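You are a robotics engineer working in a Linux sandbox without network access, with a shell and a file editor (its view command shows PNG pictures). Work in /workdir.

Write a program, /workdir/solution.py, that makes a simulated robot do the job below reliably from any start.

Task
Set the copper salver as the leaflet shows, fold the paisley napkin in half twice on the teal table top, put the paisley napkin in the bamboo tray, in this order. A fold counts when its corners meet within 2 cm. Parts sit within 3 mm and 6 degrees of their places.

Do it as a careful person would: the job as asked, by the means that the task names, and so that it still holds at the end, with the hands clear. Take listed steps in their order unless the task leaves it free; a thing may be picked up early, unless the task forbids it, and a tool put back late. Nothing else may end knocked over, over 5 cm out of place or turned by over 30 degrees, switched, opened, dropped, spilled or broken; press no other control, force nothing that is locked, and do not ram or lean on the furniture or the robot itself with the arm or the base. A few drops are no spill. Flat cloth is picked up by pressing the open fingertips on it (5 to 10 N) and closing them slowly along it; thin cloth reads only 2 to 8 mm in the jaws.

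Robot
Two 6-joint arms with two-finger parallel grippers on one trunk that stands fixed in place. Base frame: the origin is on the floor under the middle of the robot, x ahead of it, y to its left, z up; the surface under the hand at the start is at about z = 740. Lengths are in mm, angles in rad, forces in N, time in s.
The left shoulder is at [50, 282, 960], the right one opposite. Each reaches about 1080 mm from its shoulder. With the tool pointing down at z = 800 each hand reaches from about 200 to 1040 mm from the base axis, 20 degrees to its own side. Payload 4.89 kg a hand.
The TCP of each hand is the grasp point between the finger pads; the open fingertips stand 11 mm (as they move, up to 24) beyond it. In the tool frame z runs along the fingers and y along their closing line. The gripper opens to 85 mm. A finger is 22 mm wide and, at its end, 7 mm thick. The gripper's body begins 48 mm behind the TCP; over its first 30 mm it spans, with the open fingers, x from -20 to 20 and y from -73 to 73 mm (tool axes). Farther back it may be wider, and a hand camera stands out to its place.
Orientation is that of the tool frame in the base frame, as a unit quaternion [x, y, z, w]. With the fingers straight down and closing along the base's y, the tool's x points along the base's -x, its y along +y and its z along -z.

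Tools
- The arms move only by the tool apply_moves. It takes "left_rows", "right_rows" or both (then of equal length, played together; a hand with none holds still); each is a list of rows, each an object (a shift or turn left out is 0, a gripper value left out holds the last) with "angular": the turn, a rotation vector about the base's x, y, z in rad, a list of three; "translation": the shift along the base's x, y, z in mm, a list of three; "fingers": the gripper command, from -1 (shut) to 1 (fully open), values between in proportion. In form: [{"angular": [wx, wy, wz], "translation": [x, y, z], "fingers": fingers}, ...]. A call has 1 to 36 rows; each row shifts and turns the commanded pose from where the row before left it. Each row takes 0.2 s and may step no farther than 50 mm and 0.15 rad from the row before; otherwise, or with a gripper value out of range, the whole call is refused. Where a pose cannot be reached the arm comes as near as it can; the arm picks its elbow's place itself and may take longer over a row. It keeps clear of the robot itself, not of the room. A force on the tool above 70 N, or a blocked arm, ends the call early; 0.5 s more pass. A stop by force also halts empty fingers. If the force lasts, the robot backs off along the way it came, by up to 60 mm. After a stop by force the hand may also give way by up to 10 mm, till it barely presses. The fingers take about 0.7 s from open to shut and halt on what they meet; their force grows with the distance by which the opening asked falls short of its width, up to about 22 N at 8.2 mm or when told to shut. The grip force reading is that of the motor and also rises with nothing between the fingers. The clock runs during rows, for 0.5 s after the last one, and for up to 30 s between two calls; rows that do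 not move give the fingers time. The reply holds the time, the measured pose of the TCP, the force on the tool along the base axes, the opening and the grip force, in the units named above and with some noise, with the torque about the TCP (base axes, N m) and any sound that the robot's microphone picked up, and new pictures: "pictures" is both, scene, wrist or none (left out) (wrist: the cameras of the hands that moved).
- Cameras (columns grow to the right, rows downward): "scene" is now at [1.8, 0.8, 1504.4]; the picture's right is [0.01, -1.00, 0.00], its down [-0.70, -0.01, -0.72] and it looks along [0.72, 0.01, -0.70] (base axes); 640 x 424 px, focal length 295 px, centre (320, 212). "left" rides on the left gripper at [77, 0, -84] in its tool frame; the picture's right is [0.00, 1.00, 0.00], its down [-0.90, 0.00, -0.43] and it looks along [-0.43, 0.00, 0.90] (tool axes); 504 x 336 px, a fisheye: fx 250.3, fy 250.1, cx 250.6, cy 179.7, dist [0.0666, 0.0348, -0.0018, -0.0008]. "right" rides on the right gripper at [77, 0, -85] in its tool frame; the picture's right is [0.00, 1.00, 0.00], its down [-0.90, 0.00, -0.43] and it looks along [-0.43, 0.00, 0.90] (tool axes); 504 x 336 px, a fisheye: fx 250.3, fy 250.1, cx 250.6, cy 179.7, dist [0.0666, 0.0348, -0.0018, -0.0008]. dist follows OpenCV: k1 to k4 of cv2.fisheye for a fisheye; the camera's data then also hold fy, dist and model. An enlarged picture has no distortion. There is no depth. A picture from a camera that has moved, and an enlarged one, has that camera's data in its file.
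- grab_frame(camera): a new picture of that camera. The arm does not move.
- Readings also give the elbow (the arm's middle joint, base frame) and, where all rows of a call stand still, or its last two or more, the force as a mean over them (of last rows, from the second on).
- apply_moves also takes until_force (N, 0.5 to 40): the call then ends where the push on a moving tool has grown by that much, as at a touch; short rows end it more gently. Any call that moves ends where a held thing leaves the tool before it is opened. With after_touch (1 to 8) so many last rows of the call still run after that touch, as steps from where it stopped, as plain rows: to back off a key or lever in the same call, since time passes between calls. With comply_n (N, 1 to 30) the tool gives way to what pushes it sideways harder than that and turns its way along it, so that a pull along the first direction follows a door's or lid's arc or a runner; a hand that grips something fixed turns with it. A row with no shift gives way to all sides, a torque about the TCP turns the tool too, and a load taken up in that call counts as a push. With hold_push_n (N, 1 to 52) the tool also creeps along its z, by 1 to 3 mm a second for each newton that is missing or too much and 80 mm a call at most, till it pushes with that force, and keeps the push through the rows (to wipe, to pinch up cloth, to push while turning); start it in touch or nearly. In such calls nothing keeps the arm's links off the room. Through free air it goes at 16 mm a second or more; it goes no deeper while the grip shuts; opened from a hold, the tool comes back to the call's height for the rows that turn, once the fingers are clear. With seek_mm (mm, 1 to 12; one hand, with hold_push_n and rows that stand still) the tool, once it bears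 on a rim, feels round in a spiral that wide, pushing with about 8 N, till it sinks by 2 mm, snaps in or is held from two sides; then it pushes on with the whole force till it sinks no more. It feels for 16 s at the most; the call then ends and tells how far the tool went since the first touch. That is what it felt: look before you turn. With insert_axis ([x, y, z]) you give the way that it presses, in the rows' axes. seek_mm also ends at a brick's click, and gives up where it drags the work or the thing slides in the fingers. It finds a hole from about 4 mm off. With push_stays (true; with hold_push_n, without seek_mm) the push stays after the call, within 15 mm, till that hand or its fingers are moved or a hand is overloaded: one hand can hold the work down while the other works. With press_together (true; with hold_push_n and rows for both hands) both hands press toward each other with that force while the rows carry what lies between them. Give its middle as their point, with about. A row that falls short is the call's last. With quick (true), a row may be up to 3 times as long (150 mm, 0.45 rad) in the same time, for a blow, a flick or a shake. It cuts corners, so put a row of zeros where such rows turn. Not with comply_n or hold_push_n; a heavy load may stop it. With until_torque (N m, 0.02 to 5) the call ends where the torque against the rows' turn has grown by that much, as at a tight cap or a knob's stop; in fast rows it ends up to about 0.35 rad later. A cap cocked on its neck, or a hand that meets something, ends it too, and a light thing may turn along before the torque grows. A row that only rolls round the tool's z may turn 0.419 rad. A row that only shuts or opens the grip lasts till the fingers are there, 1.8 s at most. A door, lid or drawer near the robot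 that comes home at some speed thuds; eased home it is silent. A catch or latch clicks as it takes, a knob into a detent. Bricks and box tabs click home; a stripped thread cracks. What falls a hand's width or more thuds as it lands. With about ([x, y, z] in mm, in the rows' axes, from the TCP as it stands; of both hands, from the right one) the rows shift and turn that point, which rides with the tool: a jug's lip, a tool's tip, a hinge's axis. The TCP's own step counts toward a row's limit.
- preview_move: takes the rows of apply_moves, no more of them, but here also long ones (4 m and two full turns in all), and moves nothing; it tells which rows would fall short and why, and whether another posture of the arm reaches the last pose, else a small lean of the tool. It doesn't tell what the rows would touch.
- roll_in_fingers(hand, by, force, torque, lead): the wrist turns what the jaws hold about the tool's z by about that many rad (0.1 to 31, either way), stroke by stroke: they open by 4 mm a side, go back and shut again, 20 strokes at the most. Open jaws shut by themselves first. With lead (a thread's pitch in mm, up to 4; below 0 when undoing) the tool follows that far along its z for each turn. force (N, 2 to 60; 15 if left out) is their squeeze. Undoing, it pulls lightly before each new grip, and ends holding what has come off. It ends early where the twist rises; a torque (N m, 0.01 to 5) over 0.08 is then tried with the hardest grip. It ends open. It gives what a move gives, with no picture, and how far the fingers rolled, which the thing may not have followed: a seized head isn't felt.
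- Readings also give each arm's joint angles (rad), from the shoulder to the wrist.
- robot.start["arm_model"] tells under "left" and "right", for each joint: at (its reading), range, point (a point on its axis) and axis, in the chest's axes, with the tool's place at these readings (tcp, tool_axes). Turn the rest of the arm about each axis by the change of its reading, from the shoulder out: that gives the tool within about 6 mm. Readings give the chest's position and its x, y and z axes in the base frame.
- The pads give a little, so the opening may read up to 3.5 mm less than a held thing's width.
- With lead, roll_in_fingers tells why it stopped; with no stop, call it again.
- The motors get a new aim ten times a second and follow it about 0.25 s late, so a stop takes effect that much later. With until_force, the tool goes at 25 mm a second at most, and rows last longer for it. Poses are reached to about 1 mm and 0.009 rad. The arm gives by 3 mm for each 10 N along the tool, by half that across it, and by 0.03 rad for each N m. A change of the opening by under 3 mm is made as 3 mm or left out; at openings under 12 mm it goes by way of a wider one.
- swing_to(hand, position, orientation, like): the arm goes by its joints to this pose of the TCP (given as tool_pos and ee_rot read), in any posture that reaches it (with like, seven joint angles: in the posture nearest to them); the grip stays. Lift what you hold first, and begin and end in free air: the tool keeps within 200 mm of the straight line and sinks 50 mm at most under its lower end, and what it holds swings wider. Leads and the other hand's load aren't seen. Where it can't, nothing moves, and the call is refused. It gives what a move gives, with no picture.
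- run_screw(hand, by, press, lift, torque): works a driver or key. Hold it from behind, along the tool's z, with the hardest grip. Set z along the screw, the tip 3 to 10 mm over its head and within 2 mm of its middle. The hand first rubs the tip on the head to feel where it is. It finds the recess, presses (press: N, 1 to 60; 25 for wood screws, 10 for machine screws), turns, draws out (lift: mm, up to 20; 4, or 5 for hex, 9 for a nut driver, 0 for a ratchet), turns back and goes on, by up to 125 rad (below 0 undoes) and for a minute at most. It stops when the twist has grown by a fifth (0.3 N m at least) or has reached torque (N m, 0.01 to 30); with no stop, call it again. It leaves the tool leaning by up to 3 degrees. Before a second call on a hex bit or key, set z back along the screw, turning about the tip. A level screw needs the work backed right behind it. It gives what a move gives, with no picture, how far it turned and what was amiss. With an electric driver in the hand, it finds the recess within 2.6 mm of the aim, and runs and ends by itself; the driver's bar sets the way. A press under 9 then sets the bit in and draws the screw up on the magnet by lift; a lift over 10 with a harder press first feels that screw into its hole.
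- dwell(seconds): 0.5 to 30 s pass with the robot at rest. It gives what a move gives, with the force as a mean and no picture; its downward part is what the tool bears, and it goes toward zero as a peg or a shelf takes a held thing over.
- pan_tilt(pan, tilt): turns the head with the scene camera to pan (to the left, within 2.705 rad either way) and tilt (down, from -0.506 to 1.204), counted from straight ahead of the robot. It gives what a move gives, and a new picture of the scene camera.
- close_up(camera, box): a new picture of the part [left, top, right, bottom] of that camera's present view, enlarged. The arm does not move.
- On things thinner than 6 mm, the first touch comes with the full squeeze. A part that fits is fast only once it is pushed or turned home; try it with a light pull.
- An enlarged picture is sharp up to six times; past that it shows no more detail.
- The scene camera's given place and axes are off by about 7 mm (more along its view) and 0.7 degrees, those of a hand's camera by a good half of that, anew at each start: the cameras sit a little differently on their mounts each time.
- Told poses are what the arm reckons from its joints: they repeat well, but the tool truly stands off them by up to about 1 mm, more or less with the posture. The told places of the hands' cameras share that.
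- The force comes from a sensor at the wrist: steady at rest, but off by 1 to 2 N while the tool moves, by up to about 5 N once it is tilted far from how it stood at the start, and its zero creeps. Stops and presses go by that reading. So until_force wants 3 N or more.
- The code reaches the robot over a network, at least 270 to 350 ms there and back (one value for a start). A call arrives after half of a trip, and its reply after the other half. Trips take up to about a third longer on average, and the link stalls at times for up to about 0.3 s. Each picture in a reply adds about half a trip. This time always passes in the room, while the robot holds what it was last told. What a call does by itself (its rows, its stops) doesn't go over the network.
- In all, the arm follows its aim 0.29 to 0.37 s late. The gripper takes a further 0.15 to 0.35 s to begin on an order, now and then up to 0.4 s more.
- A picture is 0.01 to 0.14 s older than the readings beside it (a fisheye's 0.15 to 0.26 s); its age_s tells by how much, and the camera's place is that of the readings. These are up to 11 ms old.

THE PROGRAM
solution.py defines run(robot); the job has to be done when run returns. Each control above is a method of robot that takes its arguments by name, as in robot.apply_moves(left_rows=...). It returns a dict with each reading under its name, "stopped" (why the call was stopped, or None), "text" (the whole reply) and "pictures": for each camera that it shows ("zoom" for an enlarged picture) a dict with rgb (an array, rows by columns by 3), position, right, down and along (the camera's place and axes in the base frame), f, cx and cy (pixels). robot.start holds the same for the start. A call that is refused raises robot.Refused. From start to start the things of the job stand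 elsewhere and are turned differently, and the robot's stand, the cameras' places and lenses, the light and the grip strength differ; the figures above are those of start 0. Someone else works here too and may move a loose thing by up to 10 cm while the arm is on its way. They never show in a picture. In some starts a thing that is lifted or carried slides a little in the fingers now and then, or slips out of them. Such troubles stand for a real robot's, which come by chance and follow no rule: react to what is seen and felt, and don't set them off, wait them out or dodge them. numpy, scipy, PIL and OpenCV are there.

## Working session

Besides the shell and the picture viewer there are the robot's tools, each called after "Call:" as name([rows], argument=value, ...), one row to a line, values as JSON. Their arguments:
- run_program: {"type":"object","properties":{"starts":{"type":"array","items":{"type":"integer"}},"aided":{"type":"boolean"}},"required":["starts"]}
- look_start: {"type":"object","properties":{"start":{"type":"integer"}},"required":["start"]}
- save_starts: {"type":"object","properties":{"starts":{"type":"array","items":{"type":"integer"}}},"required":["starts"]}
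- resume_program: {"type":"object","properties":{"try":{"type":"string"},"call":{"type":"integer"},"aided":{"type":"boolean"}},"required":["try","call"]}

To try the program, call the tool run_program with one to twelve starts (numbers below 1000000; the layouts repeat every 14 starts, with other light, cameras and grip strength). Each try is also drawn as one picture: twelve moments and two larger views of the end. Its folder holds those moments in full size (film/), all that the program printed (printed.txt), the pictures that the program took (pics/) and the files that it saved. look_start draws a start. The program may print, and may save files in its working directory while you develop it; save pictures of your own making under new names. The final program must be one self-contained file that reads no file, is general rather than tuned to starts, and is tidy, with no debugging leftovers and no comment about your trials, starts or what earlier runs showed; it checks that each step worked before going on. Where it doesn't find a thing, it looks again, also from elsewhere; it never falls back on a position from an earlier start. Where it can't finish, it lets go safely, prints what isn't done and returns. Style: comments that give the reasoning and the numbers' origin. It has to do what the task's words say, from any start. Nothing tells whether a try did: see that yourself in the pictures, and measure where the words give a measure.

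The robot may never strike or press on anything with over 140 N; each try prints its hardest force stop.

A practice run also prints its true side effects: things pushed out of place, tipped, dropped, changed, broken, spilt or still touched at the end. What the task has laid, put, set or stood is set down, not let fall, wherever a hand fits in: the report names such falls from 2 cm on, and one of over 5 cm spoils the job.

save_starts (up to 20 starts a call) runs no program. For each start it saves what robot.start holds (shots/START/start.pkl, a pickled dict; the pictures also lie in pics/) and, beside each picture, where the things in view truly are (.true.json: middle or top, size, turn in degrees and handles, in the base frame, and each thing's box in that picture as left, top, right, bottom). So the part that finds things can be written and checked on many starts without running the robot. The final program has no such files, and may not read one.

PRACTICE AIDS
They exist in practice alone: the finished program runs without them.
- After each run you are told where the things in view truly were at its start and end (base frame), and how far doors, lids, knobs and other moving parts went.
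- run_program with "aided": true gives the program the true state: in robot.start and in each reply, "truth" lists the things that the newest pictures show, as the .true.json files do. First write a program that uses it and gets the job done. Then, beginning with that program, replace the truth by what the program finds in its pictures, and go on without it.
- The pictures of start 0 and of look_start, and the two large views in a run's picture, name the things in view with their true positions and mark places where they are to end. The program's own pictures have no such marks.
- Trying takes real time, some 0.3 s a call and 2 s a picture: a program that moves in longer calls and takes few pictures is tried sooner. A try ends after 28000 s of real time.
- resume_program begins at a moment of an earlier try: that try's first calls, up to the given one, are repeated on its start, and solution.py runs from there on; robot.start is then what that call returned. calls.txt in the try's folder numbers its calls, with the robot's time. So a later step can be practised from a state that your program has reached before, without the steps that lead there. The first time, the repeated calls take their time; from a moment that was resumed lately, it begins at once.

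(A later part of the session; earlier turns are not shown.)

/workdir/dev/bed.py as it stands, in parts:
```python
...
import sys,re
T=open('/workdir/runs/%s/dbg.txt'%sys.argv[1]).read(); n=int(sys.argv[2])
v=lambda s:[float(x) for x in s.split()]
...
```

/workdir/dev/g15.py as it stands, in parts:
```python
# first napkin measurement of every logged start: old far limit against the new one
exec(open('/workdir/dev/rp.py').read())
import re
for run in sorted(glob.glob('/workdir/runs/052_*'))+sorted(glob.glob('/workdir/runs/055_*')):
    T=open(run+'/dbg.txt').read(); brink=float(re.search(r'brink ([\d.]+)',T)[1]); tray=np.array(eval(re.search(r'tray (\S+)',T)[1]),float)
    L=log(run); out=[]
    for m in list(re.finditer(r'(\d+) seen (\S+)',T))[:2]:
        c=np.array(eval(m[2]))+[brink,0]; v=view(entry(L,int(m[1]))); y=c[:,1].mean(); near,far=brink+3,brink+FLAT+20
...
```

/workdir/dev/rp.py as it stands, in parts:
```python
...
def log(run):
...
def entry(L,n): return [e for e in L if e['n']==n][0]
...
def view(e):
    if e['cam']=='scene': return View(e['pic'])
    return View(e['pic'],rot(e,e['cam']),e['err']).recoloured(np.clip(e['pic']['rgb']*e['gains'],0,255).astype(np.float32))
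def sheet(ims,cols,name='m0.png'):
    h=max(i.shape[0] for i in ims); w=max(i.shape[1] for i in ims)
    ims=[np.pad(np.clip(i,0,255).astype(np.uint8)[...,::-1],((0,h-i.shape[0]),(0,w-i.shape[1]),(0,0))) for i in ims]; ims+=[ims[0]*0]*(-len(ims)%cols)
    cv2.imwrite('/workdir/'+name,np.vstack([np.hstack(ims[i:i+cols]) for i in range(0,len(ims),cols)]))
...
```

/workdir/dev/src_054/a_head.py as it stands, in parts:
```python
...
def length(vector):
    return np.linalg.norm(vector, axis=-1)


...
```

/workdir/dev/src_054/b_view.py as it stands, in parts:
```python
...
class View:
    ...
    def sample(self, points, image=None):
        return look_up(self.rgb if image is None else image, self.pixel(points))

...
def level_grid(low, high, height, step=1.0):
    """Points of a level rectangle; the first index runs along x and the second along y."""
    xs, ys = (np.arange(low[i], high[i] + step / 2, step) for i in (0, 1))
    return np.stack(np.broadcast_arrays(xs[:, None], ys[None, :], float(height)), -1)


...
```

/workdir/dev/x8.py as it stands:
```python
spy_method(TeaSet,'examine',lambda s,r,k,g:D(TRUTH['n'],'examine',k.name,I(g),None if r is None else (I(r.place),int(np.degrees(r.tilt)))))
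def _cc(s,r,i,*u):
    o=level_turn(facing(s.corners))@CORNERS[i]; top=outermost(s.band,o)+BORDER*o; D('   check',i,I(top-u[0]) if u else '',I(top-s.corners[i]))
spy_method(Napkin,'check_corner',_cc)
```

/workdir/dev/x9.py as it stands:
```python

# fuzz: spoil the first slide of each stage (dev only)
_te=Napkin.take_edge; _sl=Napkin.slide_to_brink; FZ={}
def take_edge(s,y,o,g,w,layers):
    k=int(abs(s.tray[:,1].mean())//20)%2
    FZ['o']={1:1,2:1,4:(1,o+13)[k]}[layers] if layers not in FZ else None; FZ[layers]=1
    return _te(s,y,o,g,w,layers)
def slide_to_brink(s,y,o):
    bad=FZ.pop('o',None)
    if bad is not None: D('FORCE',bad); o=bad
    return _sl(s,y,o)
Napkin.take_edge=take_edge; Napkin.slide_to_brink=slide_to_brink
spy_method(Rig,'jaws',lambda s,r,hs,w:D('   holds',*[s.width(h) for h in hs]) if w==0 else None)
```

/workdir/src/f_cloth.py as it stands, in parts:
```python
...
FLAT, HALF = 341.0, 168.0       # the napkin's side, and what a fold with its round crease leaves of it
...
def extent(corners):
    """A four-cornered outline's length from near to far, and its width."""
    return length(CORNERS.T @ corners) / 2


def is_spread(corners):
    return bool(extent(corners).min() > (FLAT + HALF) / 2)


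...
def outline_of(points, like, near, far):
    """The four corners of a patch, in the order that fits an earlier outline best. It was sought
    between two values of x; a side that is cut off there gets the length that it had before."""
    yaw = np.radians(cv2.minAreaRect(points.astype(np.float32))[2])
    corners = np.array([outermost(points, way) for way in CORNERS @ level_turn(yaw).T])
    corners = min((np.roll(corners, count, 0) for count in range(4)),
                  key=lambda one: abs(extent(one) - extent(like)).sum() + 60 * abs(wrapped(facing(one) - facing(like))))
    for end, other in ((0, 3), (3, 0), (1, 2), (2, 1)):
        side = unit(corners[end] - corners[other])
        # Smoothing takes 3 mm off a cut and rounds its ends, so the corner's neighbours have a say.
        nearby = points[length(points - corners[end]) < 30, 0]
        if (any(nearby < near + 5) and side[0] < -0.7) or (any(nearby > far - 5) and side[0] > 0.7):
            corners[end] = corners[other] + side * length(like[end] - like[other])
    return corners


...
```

```bash
cd /workdir; for s in 3 6 10; do echo == $s; grep -v -E '^calib|^tray|^brink|  top |check' runs/056_start$s/dbg.txt | cut -c1-125 | head -14; done; cat > dev/g16.py <<'E'
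exec(open('/workdir/dev/rp.py').read())
import re,sys
ims=[]
for a in sys.argv[2:]:
    run,ns=a.split(':'); L=log(run); T=open('/workdir/runs/%s/dbg.txt'%run).read(); brink=float(re.search(r'brink ([\d.]+)',T)[1])
    S=[(int(m[1]),np.array(eval(m[2]))+[brink,0]) for m in re.finditer(r'(\d+) seen (\S+)',T)]
    for k in ns.split(','):
        n,c=S[int(k)]; m=c.mean(0); h=extent(c).max()/2+25
        im=view(entry(L,n)).sample(level_grid(m-h,m+h,742,h/190))[::-1,::-1].astype(np.uint8).copy(); cv2.putText(im,'%s:%d'%(run[-2:],n),(3,14),0,.5,(0,0,0),1); ims.append(im)
sheet(ims,int(sys.argv[1]))
E
python3 dev/g16.py 4 056_start3:1,3,4,-1 056_start5:1,3,4,-1
```

```text
== 3
43 seen [[78,191],[100,-150],[441,-138],[419,197]] T [[76,190],[98,-153],[440,-139],[418,204]] top 2
FORCE 1
49 seen [[-1,211],[-2,-130],[339,-138],[340,205]] T [[-2,210],[-4,-133],[338,-142],[340,202]] top 2
   holds 0. 0.
PRINT Again: the jaws did not take all layers of the napkin's edge flat
57 seen [[-2,212],[-8,-130],[333,-141],[339,201]] T [[-2,211],[-8,-132],[334,-145],[338,199]] top 2
63 seen [[12,208],[13,-134],[348,-140],[349,201]] T [[10,207],[12,-136],[348,-143],[348,200]] top 2
69 seen [[-20,208],[-17,-134],[318,-140],[317,203]] T [[-24,207],[-22,-137],[318,-142],[316,201]] top 2
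75 seen [[-24,208],[-23,-134],[312,-141],[313,201]] T [[-26,207],[-22,-136],[312,-144],[312,200]] top 4
   holds 1.9 1.9
79 scoop [1.9, 1.9]
81 far l [190,226] exp [-17,24] 1.9
82 far r [206,-141] exp [0,0] T [[12,203],[16,-135],[224,-115],[192,227]] 1.6
89 seen [[41,216],[54,-128],[223,-112],[217,218]] T [[216,215],[208,-121],[224,-115],[192,227]] top 18
== 6
43 seen [[18,102],[32,-239],[373,-232],[359,108]] T [[19,102],[33,-241],[374,-235],[360,109]] top 2
FORCE 1
49 seen [[-2,109],[-4,-232],[337,-239],[339,101]] T [[1,108],[0,-234],[342,-243],[343,101]] top 2
   holds 0. 0.
PRINT Again: the jaws did not take all layers of the napkin's edge flat
57 seen [[-2,110],[-4,-231],[337,-239],[339,102]] T [[1,108],[0,-234],[342,-243],[343,101]] top 2
63 seen [[13,109],[14,-233],[347,-238],[346,102]] T [[14,108],[15,-236],[352,-241],[351,102]] top 2
69 seen [[-17,108],[-17,-232],[316,-239],[316,102]] T [[-22,108],[-19,-235],[320,-241],[319,103]] top 2
75 seen [[-24,107],[-24,-233],[309,-238],[309,102]] T [[-23,108],[-19,-235],[314,-241],[313,103]] top 5
   holds 2. 2.
79 scoop [2.0, 2.0]
81 far l [203,101] exp [0,-1] 2.
82 far r [203,-238] exp [0,0] T [[18,104],[17,-226],[207,-241],[203,103]] 2.
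87 seen [[49,104],[39,-240],[206,-239],[225,93]] T [[229,92],[209,-240],[207,-241],[203,103]] top 17
== 10
41 seen [[66,198],[67,-142],[408,-149],[407,186]] T [[66,199],[66,-144],[407,-151],[407,192]] top 2
FORCE 1
47 seen [[-1,208],[-2,-133],[339,-140],[340,201]] T [[-1,209],[-2,-135],[340,-142],[341,202]] top 2
   holds 0. 0.
PRINT Again: the jaws did not take all layers of the napkin's edge flat
55 seen [[-2,209],[-3,-132],[338,-140],[339,201]] T [[-1,209],[-2,-135],[340,-142],[341,202]] top 2
61 seen [[13,207],[13,-135],[349,-140],[348,200]] T [[12,207],[13,-137],[351,-142],[349,201]] top 2
67 seen [[-18,206],[-20,-135],[316,-141],[317,200]] T [[-23,207],[-21,-137],[318,-144],[318,200]] top 2
73 seen [[-22,206],[-23,-135],[313,-141],[313,201]] T [[-24,207],[-22,-136],[315,-143],[314,201]] top 4
   holds 10.4 1.5
PRINT Again: the jaws did not take all layers of the napkin's edge flat
81 seen [[-24,205],[-25,-130],[311,-140],[311,202]] T [[-21,200],[-24,-131],[313,-142],[313,202]] top 5
87 seen [[12,207],[9,-131],[343,-140],[344,200]] T [[13,202],[8,-133],[345,-143],[345,200]] top 9
93 seen [[-17,203],[-19,-133],[315,-141],[315,200]] T [[-21,199],[-22,-135],[316,-144],[316,200]] top 4
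```

View /workdir/m0.png

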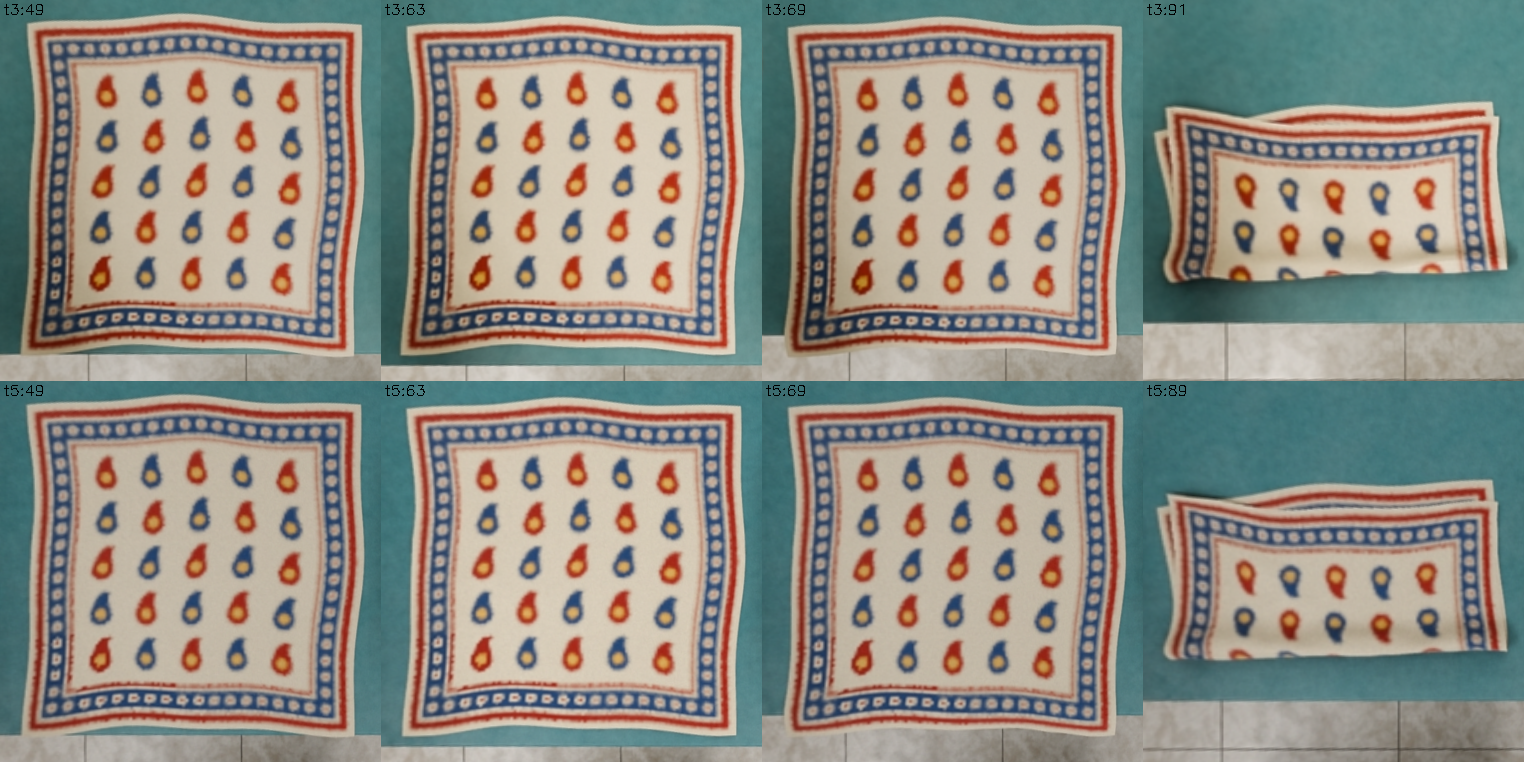

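```bash
cd /workdir; python3 - <<'E'
def edit(p,*pairs):
    s=open(p).read()
    for a,b in pairs:
        assert s.count(a)==1,(a,s.count(a)); s=s.replace(a,b)
    open(p,'w').write(s)
edit('src/f_cloth.py',
('''    """The four corners of a patch, in the order that fits an earlier outline best. It was sought
    between two values of x; a side that is cut off there gets the length that it had before."""
''','''    """The four corners of a patch, in the order that fits an earlier outline best. It was sought
    between two values of x; a side that is cut off there gets the length that it had before, or,
    as the spread napkin gathers a little when pushed and stretches again when drawn, its full one."""
'''),
("corners[other] + side * length(like[end] - like[other])","corners[other] + side * (FLAT if is_spread(like) else length(like[end] - like[other]))"))
E
awk 'length>120{print FILENAME":"FNR": "length}' src/*.py; sed -n '/^def outline_of/,/^    return corners/p' src/f_cloth.py; dev/mk.sh dev/dbg.py dev/x4.py dev/x8.py dev/x9.py dev/x4run.py
```

```text
def outline_of(points, like, near, far):
    """The four corners of a patch, in the order that fits an earlier outline best. It was sought
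    between two values of x; a side that is cut off there gets the length that it had before, or,
    as the spread napkin gathers a little when pushed and stretches again when drawn, its full one."""
    yaw = np.radians(cv2.minAreaRect(points.astype(np.float32))[2])
    corners = np.array([outermost(points, way) for way in CORNERS @ level_turn(yaw).T])
    corners = min((np.roll(corners, count, 0) for count in range(4)),
                  key=lambda one: abs(extent(one) - extent(like)).sum() + 60 * abs(wrapped(facing(one) - facing(like))))
    for end, other in ((0, 3), (3, 0), (1, 2), (2, 1)):
        side = unit(corners[end] - corners[other])
        # Smoothing takes 3 mm off a cut and rounds its ends, so the corner's neighbours have a say.
        nearby = points[length(points - corners[end]) < 30, 0]
        if (any(nearby < near + 5) and side[0] < -0.7) or (any(nearby > far - 5) and side[0] > 0.7):
            corners[end] = corners[other] + side * (FLAT if is_spread(like) else length(like[end] - like[other]))
    return corners
```

Call:
run_program(starts=[3,5,6,10,13,12], aided=true)

```text
start 3: the program ran to its end; ended at 424 s after 164 calls; force stops 0; side effects: none; picture: runs/057_start3/film.png
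truly, at the start (base frame, mm): glass holder middle [829.0, 556.0, 760.0], turned -104.0 degrees; guest glass middle [721.0, 548.0, 780.0], turned -74.0 degrees; glass holder middle [794.0, 395.0, 760.0], turned 116.0 degrees; guest glass middle [685.0, 387.0, 780.0], turned -90.0 degrees; sugar pot middle [790.0, 289.0, 760.0], turned -95.0 degrees; sugar pot lid middle [687.0, 315.0, 755.0], turned -89.0 degrees; paisley napkin middle [902.0, 22.0, 740.0], its own corners [[716.0, 190.0, 741.0], [738.0, -153.0, 741.0], [1079.0, -139.0, 741.0], [1057.0, 204.0, 741.0]], 100% lying open; teal table top top [1013.0, 50.0, 740.0], turned -90.0 degrees; guest basket top [794.0, -310.0, 745.0], turned -93.0 degrees; bamboo tray middle [794.0, -310.0, 754.0], turned -93.0 degrees
truly, at the end (base frame, mm): glass holder middle [794.0, 395.0, 760.0], turned 116.0 degrees; guest glass middle [685.0, 387.0, 780.0], turned -90.0 degrees; sugar pot middle [790.0, 289.0, 760.0], turned -95.0 degrees; sugar pot lid middle [687.0, 315.0, 755.0], turned -89.0 degrees; paisley napkin middle [790.0, -295.0, 758.0], its own corners [[869.0, -388.0, 750.0], [868.0, -403.0, 757.0], [666.0, -188.0, 771.0], [885.0, -378.0, 764.0]], 30% lying open; teal table top top [1013.0, 50.0, 740.0], turned -90.0 degrees; guest basket top [794.0, -310.0, 745.0], turned -93.0 degrees
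Again: the jaws did not take all layers of the napkin's edge flat
Again: the jaws did not take all layers of the napkin's edge flat
TROUBLE the napkin was not found in the shape that it should have

start 5: the program ran to its end; ended at 459 s after 174 calls; force stops 0; side effects: none; picture: runs/057_start5/film.png
truly, at the start (base frame, mm): glass holder middle [881.0, 468.0, 760.0], turned 50.0 degrees; guest glass middle [641.0, 350.0, 780.0], turned -92.0 degrees; glass holder middle [733.0, 305.0, 760.0], turned 88.0 degrees; guest glass middle [659.0, 516.0, 780.0], turned 135.0 degrees; sugar pot middle [742.0, 187.0, 760.0], turned -117.0 degrees; sugar pot lid middle [635.0, 200.0, 755.0], turned -88.0 degrees; paisley napkin middle [858.0, -87.0, 740.0], its own corners [[676.0, 85.0, 741.0], [690.0, -259.0, 741.0], [1031.0, -251.0, 741.0], [1017.0, 92.0, 741.0]], 100% lying open; teal table top top [963.0, -50.0, 740.0], turned -90.0 degrees; guest basket top [783.0, -419.0, 745.0], turned -91.0 degrees; copper salver middle [878.0, 280.0, 746.0], turned -90.0 degrees; bamboo tray middle [783.0, -419.0, 754.0], turned -91.0 degrees
truly, at the end (base frame, mm): guest glass middle [641.0, 350.0, 780.0], turned -92.0 degrees; glass holder middle [733.0, 305.0, 760.0], turned 88.0 degrees; sugar pot middle [742.0, 187.0, 760.0], turned -117.0 degrees; sugar pot lid middle [635.0, 200.0, 755.0], turned -88.0 degrees; paisley napkin middle [783.0, -417.0, 748.0], its own corners [[868.0, -499.0, 748.0], [873.0, -496.0, 748.0], [868.0, -496.0, 746.0], [853.0, -494.0, 749.0]], 28% lying open; teal table top top [963.0, -50.0, 740.0], turned -90.0 degrees; guest basket top [783.0, -419.0, 745.0], turned -91.0 degrees
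Again: the jaws did not take all layers of the napkin's edge flat
Again: the jaws did not take all layers of the napkin's edge flat
Again: the jaws did not take all layers of the napkin's edge flat

start 6: the program ran to its end; ended at 479 s after 182 calls; force stops 0; side effects: none; picture: runs/057_start6/film.png
truly, at the start (base frame, mm): glass holder middle [686.0, 448.0, 760.0], turned 107.0 degrees; guest glass middle [783.0, 547.0, 780.0], turned 114.0 degrees; glass holder middle [751.0, 348.0, 760.0], turned 87.0 degrees; guest glass middle [631.0, 284.0, 780.0], turned -144.0 degrees; sugar pot middle [748.0, 164.0, 760.0], turned -95.0 degrees; sugar pot lid middle [658.0, 193.0, 755.0], turned -97.0 degrees; paisley napkin middle [788.0, -70.0, 740.0], its own corners [[606.0, 102.0, 741.0], [620.0, -241.0, 741.0], [961.0, -235.0, 741.0], [947.0, 109.0, 741.0]], 100% lying open; teal table top top [963.0, -50.0, 740.0], turned -90.0 degrees; guest basket top [875.0, -435.0, 745.0], turned -82.0 degrees; copper salver middle [878.0, 280.0, 746.0], turned -90.0 degrees; bamboo tray middle [875.0, -435.0, 754.0], turned -82.0 degrees
truly, at the end (base frame, mm): glass holder middle [751.0, 348.0, 760.0], turned 87.0 degrees; guest glass middle [631.0, 284.0, 780.0], turned -144.0 degrees; sugar pot middle [748.0, 164.0, 760.0], turned -95.0 degrees; sugar pot lid middle [658.0, 193.0, 755.0], turned -97.0 degrees; paisley napkin middle [874.0, -429.0, 754.0], its own corners [[979.0, -524.0, 749.0], [941.0, -514.0, 746.0], [746.0, -338.0, 746.0], [987.0, -505.0, 751.0]], 31% lying open; teal table top top [963.0, -50.0, 740.0], turned -90.0 degrees; guest basket top [875.0, -435.0, 745.0], turned -82.0 degrees
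Again: the jaws did not take all layers of the napkin's edge flat
Again: the jaws did not take all layers of the napkin's edge flat
Again: the napkin does not lie wholly in the tray
Again: the napkin does not lie wholly in the tray

start 10: the program ran to its end; ended at 456 s after 178 calls; force stops 0; side effects: none; picture: runs/057_start10/film.png
truly, at the start (base frame, mm): glass holder middle [786.0, 558.0, 760.0], turned -169.0 degrees; guest glass middle [700.0, 456.0, 780.0], turned 104.0 degrees; glass holder middle [771.0, 351.0, 760.0], turned 91.0 degrees; guest glass middle [687.0, 372.0, 780.0], turned -85.0 degrees; sugar pot middle [767.0, 257.0, 760.0], turned 94.0 degrees; sugar pot lid middle [681.0, 287.0, 755.0], turned -115.0 degrees; paisley napkin middle [880.0, 20.0, 740.0], its own corners [[705.0, 199.0, 741.0], [705.0, -144.0, 741.0], [1046.0, -151.0, 741.0], [1046.0, 192.0, 741.0]], 100% lying open; teal table top top [1013.0, 50.0, 740.0], turned -90.0 degrees; guest basket top [913.0, -329.0, 745.0], turned -79.0 degrees; copper salver middle [928.0, 380.0, 746.0], turned -90.0 degrees
truly, at the end (base frame, mm): guest glass middle [700.0, 456.0, 780.0], turned 104.0 degrees; glass holder middle [771.0, 351.0, 760.0], turned 91.0 degrees; guest glass middle [687.0, 372.0, 780.0], turned -85.0 degrees; sugar pot middle [767.0, 257.0, 760.0], turned 94.0 degrees; sugar pot lid middle [681.0, 287.0, 755.0], turned -115.0 degrees; paisley napkin middle [903.0, -327.0, 749.0], its own corners [[1002.0, -391.0, 748.0], [999.0, -389.0, 747.0], [1005.0, -389.0, 746.0], [994.0, -380.0, 749.0]], 27% lying open; teal table top top [1013.0, 50.0, 740.0], turned -90.0 degrees; guest basket top [913.0, -329.0, 745.0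], turned -79.0 degrees
Again: the jaws did not take all layers of the napkin's edge flat
Again: the jaws did not take all layers of the napkin's edge flat
Again: the jaws did not take all layers of the napkin's edge flat

start 13: the program ran to its end; ended at 564 s after 216 calls; force stops 0; side effects: none; picture: runs/057_start13/film.png
truly, at the start (base frame, mm): glass holder middle [893.0, 524.0, 760.0], turned 155.0 degrees; guest glass middle [688.0, 351.0, 780.0], turned -88.0 degrees; glass holder middle [792.0, 409.0, 760.0], turned 171.0 degrees; guest glass middle [730.0, 264.0, 780.0], turned 105.0 degrees; sugar pot middle [788.0, 170.0, 760.0], turned -106.0 degrees; sugar pot lid middle [697.0, 166.0, 755.0], turned -118.0 degrees; paisley napkin middle [889.0, -87.0, 740.0], its own corners [[711.0, 89.0, 741.0], [717.0, -254.0, 741.0], [1058.0, -255.0, 741.0], [1052.0, 88.0, 741.0]], 100% lying open; teal table top top [1013.0, -50.0, 740.0], turned -90.0 degrees; guest basket top [930.0, -466.0, 745.0], turned -95.0 degrees
truly, at the end (base frame, mm): guest glass middle [688.0, 351.0, 780.0], turned -88.0 degrees; glass holder middle [792.0, 409.0, 760.0], turned 171.0 degrees; guest glass middle [730.0, 264.0, 780.0], turned 105.0 degrees; sugar pot middle [788.0, 170.0, 760.0], turned -106.0 degrees; sugar pot lid middle [697.0, 166.0, 755.0], turned -118.0 degrees; paisley napkin middle [925.0, -482.0, 750.0], its own corners [[992.0, -580.0, 746.0], [985.0, -579.0, 746.0], [1016.0, -550.0, 746.0], [988.0, -563.0, 754.0]], 28% lying open; teal table top top [1013.0, -50.0, 740.0], turned -90.0 degrees; guest basket top [930.0, -466.0, 745.0], turned -95.0 degrees
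Again: the jaws did not take all layers of the napkin's edge flat
Again: the napkin does not slide to the table's edge
Again: the jaws did not take all layers of the napkin's edge flat
Again: the napkin does not lie wholly in the tray

start 12: the program ran to its end; ended at 474 s after 178 calls; force stops 0; side effects: none; picture: runs/057_start12/film.png
truly, at the start (base frame, mm): glass holder middle [813.0, 332.0, 760.0], turned 154.0 degrees; guest glass middle [792.0, 436.0, 780.0], turned 169.0 degrees; glass holder middle [735.0, 219.0, 760.0], turned 89.0 degrees; guest glass middle [645.0, 157.0, 780.0], turned -143.0 degrees; sugar pot middle [738.0, 95.0, 760.0], turned 10.0 degrees; sugar pot lid middle [688.0, 311.0, 755.0], turned 112.0 degrees; paisley napkin middle [854.0, -165.0, 740.0], its own corners [[674.0, 9.0, 741.0], [683.0, -334.0, 741.0], [1025.0, -332.0, 741.0], [1016.0, 11.0, 741.0]], 100% lying open; teal table top top [963.0, -150.0, 740.0], turned -90.0 degrees; guest basket top [831.0, -522.0, 745.0], turned -110.0 degrees; bamboo tray middle [831.0, -522.0, 754.0], turned -110.0 degrees; copper salver middle [878.0, 180.0, 746.0], turned -90.0 degrees
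truly, at the end (base frame, mm): glass holder middle [735.0, 219.0, 760.0], turned 89.0 degrees; guest glass middle [645.0, 157.0, 780.0], turned -143.0 degrees; sugar pot middle [738.0, 95.0, 760.0], turned 10.0 degrees; sugar pot lid middle [688.0, 311.0, 755.0], turned 112.0 degrees; paisley napkin middle [833.0, -520.0, 749.0], its own corners [[882.0, -629.0, 748.0], [877.0, -623.0, 747.0], [879.0, -626.0, 746.0], [886.0, -615.0, 749.0]], 28% lying open; teal table top top [963.0, -150.0, 740.0], turned -90.0 degrees; guest basket top [831.0, -522.0, 745.0], turned -110.0 degrees
Again: the jaws did not take all layers of the napkin's edge flat
Again: the jaws did not take all layers of the napkin's edge flat
Again: the jaws did not take all layers of the napkin's edge flat
```

```bash
cd /workdir; for s in 3 5 6 10 13 12; do echo == $s; cat runs/057_start$s/dbg.txt | grep -v -E '^tray|^calib|^brink|far |  top ' | sed -E 's/ seen \[\[(-?[0-9]+),-?[0-9]+\],\[(-?[0-9]+),.*top/ (\1 \2) t/; s/.*(MAX.*)/\1/; s/ +d03.*//; s/PRINT Again: the jaws.*/MISS/; s/ +holds//; s/^[0-9]+ scoop.*//; s/ +check/c/' | tr '\n' '|' | tr -s '|'; echo; done
```

```text
== 3
43 (78 99) t 2|FORCE 1|49 (-1 -2) t 2| 0. 0.|MISS|57 (-1 -2) t 2|63 (13 13) t 2|69 (-24 -26) t 2| 1.9 1.6|81 (52 46) t 19|c 3 [10,0] [-1,-2]|c 2 [-2,7] [-3,6]|87 (22 18) t 19|FORCE 1|93 (-3 6) t 19| 0. 0.|MISS|101 (-3 6) t 18|107 (5 11) t 18|113 (-16 -16) t 18|119 (-19 -18) t 18| 1.9 1.9|131 (46 68) t 34|MAX 10|c 3 [-6,-1] [-9,-5]|140 (13 16) t 34|MAX 10|FORCE 40.|146 (-39 -37) t 34| 4.1|PRINT TROUBLE the napkin was not found in the shape that it should have|
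== 5
43 (88 102) t 2|FORCE 1|49 (0 -2) t 2| 0. 0.|MISS|57 (0 -2) t 2|63 (11 14) t 2|69 (-24 -24) t 2| 2. 2.|81 (60 51) t 21|c 3 [11,0] [-1,-2]|c 2 [6,4] [-1,3]|87 (20 19) t 21|FORCE 1|93 (-2 6) t 19| 0. 0.|MISS|101 (-2 7) t 19|107 (6 12) t 19|113 (-18 -14) t 19| 2. 2.8|125 (42 63) t 23|MAX 17|c 3 [-4,-8] [-7,-14]|134 (11 13) t 23|MAX 17|FORCE 1|140 (-1 1) t 24| 0.|MISS|148 (0 1) t 24|MAX 17|154 (11 12) t 24|MAX 17|160 (-26 -25) t 24| 4.|170 (122 285) t 27|MAX 20|c 1  [-17,8]|
== 6
43 (18 31) t 2|FORCE 1|49 (-3 -2) t 2| 0. 0.|MISS|57 (-3 -3) t 2|63 (14 14) t 2|69 (-24 -25) t 2| 1.6 1.6|81 (42 40) t 18|c 3 [-3,0] [0,-3]|c 2 [-7,5] [-7,5]|85 STOP stopped in row 4 (right hand): the held thing left the tool; the commanded pose is now the fold_again/turn_left/drag/withdraw/move/play|87 (25 16) t 18|FORCE 1|93 (2 5) t 17|99 (-1 3) t 17| 0. 0.|MISS|107 (-1 4) t 17|113 (7 11) t 17|119 (-17 -12) t 17|125 (-20 -14) t 17| 2. 2.|137 (53 70) t 36|MAX 15|c 3 [2,0] [-7,-1]|146 (13 8) t 35|MAX 15|FORCE 40.|152 (-40 -40) t 34| 3.6|162 (226 398) t 65|MAX 294|PRINT Again: the napkin does not lie wholly in the tray|170 (230 388) t 64|MAX 308|PRINT Again: the napkin does not lie wholly in the tray|178 (236 393) t 54|MAX 298|c 1  [7,13]|
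== 10
41 (68 67) t 2|FORCE 1|47 (-3 -3) t 2| 0. 0.|MISS|55 (-3 -3) t 2|61 (12 13) t 2|67 (-23 -25) t 2| 1.5 1.5|79 (50 42) t 19|c 3 [5,0] [-2,-2]|c 2 [-5,3] [-6,3]|85 (22 17) t 19|FORCE 1|91 (-2 4) t 19| 0. 0.|MISS|99 (-2 5) t 17|105 (4 10) t 17|111 (-15 -14) t 17|117 (-19 -19) t 17| 1.9 2.2|129 (43 60) t 27|MAX 9|c 3 [-6,-2] [-8,-6]|138 (11 13) t 27|MAX 10|FORCE 1|144 (-2 2) t 27| 0.|MISS|152 (-2 2) t 27|MAX 10|158 (9 14) t 27|MAX 10|164 (-25 -23) t 27| 4.4|174 (210 367) t 32|MAX 15|c 1  [-10,13]|
== 13
43 (73 79) t 2|FORCE 1|49 (-4 13) t 2|55 (-4 2) t 2| 0. 0.|MISS|63 (-5 2) t 2|69 (16 2) t 2|75 (-22 -15) t 2|81 (-24 -15) t 2|87 (-24 -15) t 2|93 (-24 -16) t 2|99 (-24 -15) t 2|105 (-25 -16) t 2|111 (-25 -24) t 2|PRINT Again: the napkin does not slide to the table's edge|115 (-25 -24) t 2| 1.6 1.6|127 (46 44) t 18|c 3 [-3,1] [-2,-2]|c 2 [-7,5] [-8,4]|133 (18 15) t 18|FORCE 1|139 (0 4) t 17| 0. 0.|MISS|147 (0 5) t 17|153 (10 11) t 17|159 (-16 -16) t 17|165 (-18 -18) t 17| 2.1 2.1|177 (51 61) t 27|MAX 13|c 3 [-1,0] [-9,-1]|186 (9 12) t 27|MAX 14|FORCE 40.|192 (-38 -40) t 28| 3.7|204 (190 348) t 48|MAX 48|PRINT Again: the napkin does not lie wholly in the tray|212 (191 353) t 34|MAX 42|c 1  [1,20]|
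== 12
41 (85 95) t 2|FORCE 1|47 (-1 -2) t 2| 0. 0.|MISS|55 (-1 -1) t 2|61 (12 13) t 2|67 (-24 -26) t 2| 1.6 1.6|79 (46 43) t 17|c 3 [-2,0] [-2,-2]|c 2 [-6,6] [-7,5]|85 (24 15) t 18|FORCE 1|91 (1 1) t 17| 0. 0.|MISS|99 (1 1) t 17|105 (12 13) t 17|111 (-18 -12) t 17|117 (-21 -14) t 17| 2.9 1.9|129 (40 62) t 27|MAX 13|c 3 [-6,2] [-10,-4]|138 (12 7) t 27|MAX 13|FORCE 1|144 (3 0) t 27| 0.|MISS|152 (2 0) t 27|MAX 13|158 (14 11) t 27|MAX 12|164 (-24 -24) t 27| 4.5|174 (137 294) t 31|MAX 15|c 1  [4,16]|
```

```bash
cd /workdir && cat dev/mk.sh && dev/mk.sh && wc -l solution.py && awk 'length>120' solution.py | wc -l && grep -n -i -E "debug|truth|trial|start [0-9]|earlier run|fuzz|TODO|open\(" solution.py | head -20; python3 -c "import ast;ast.parse(open('solution.py').read())"; md5sum solution.py
```

```text
#!/bin/sh
# usage: dev/mk.sh [extra dev files]  -> solution.py
cd /workdir; cat src/*.py "$@" > solution.py; python3 -c "import solution"; rm -rf __pycache__
1775 solution.py
0
a68d3071d7eef4a5175e93c202a941ee  solution.py
```

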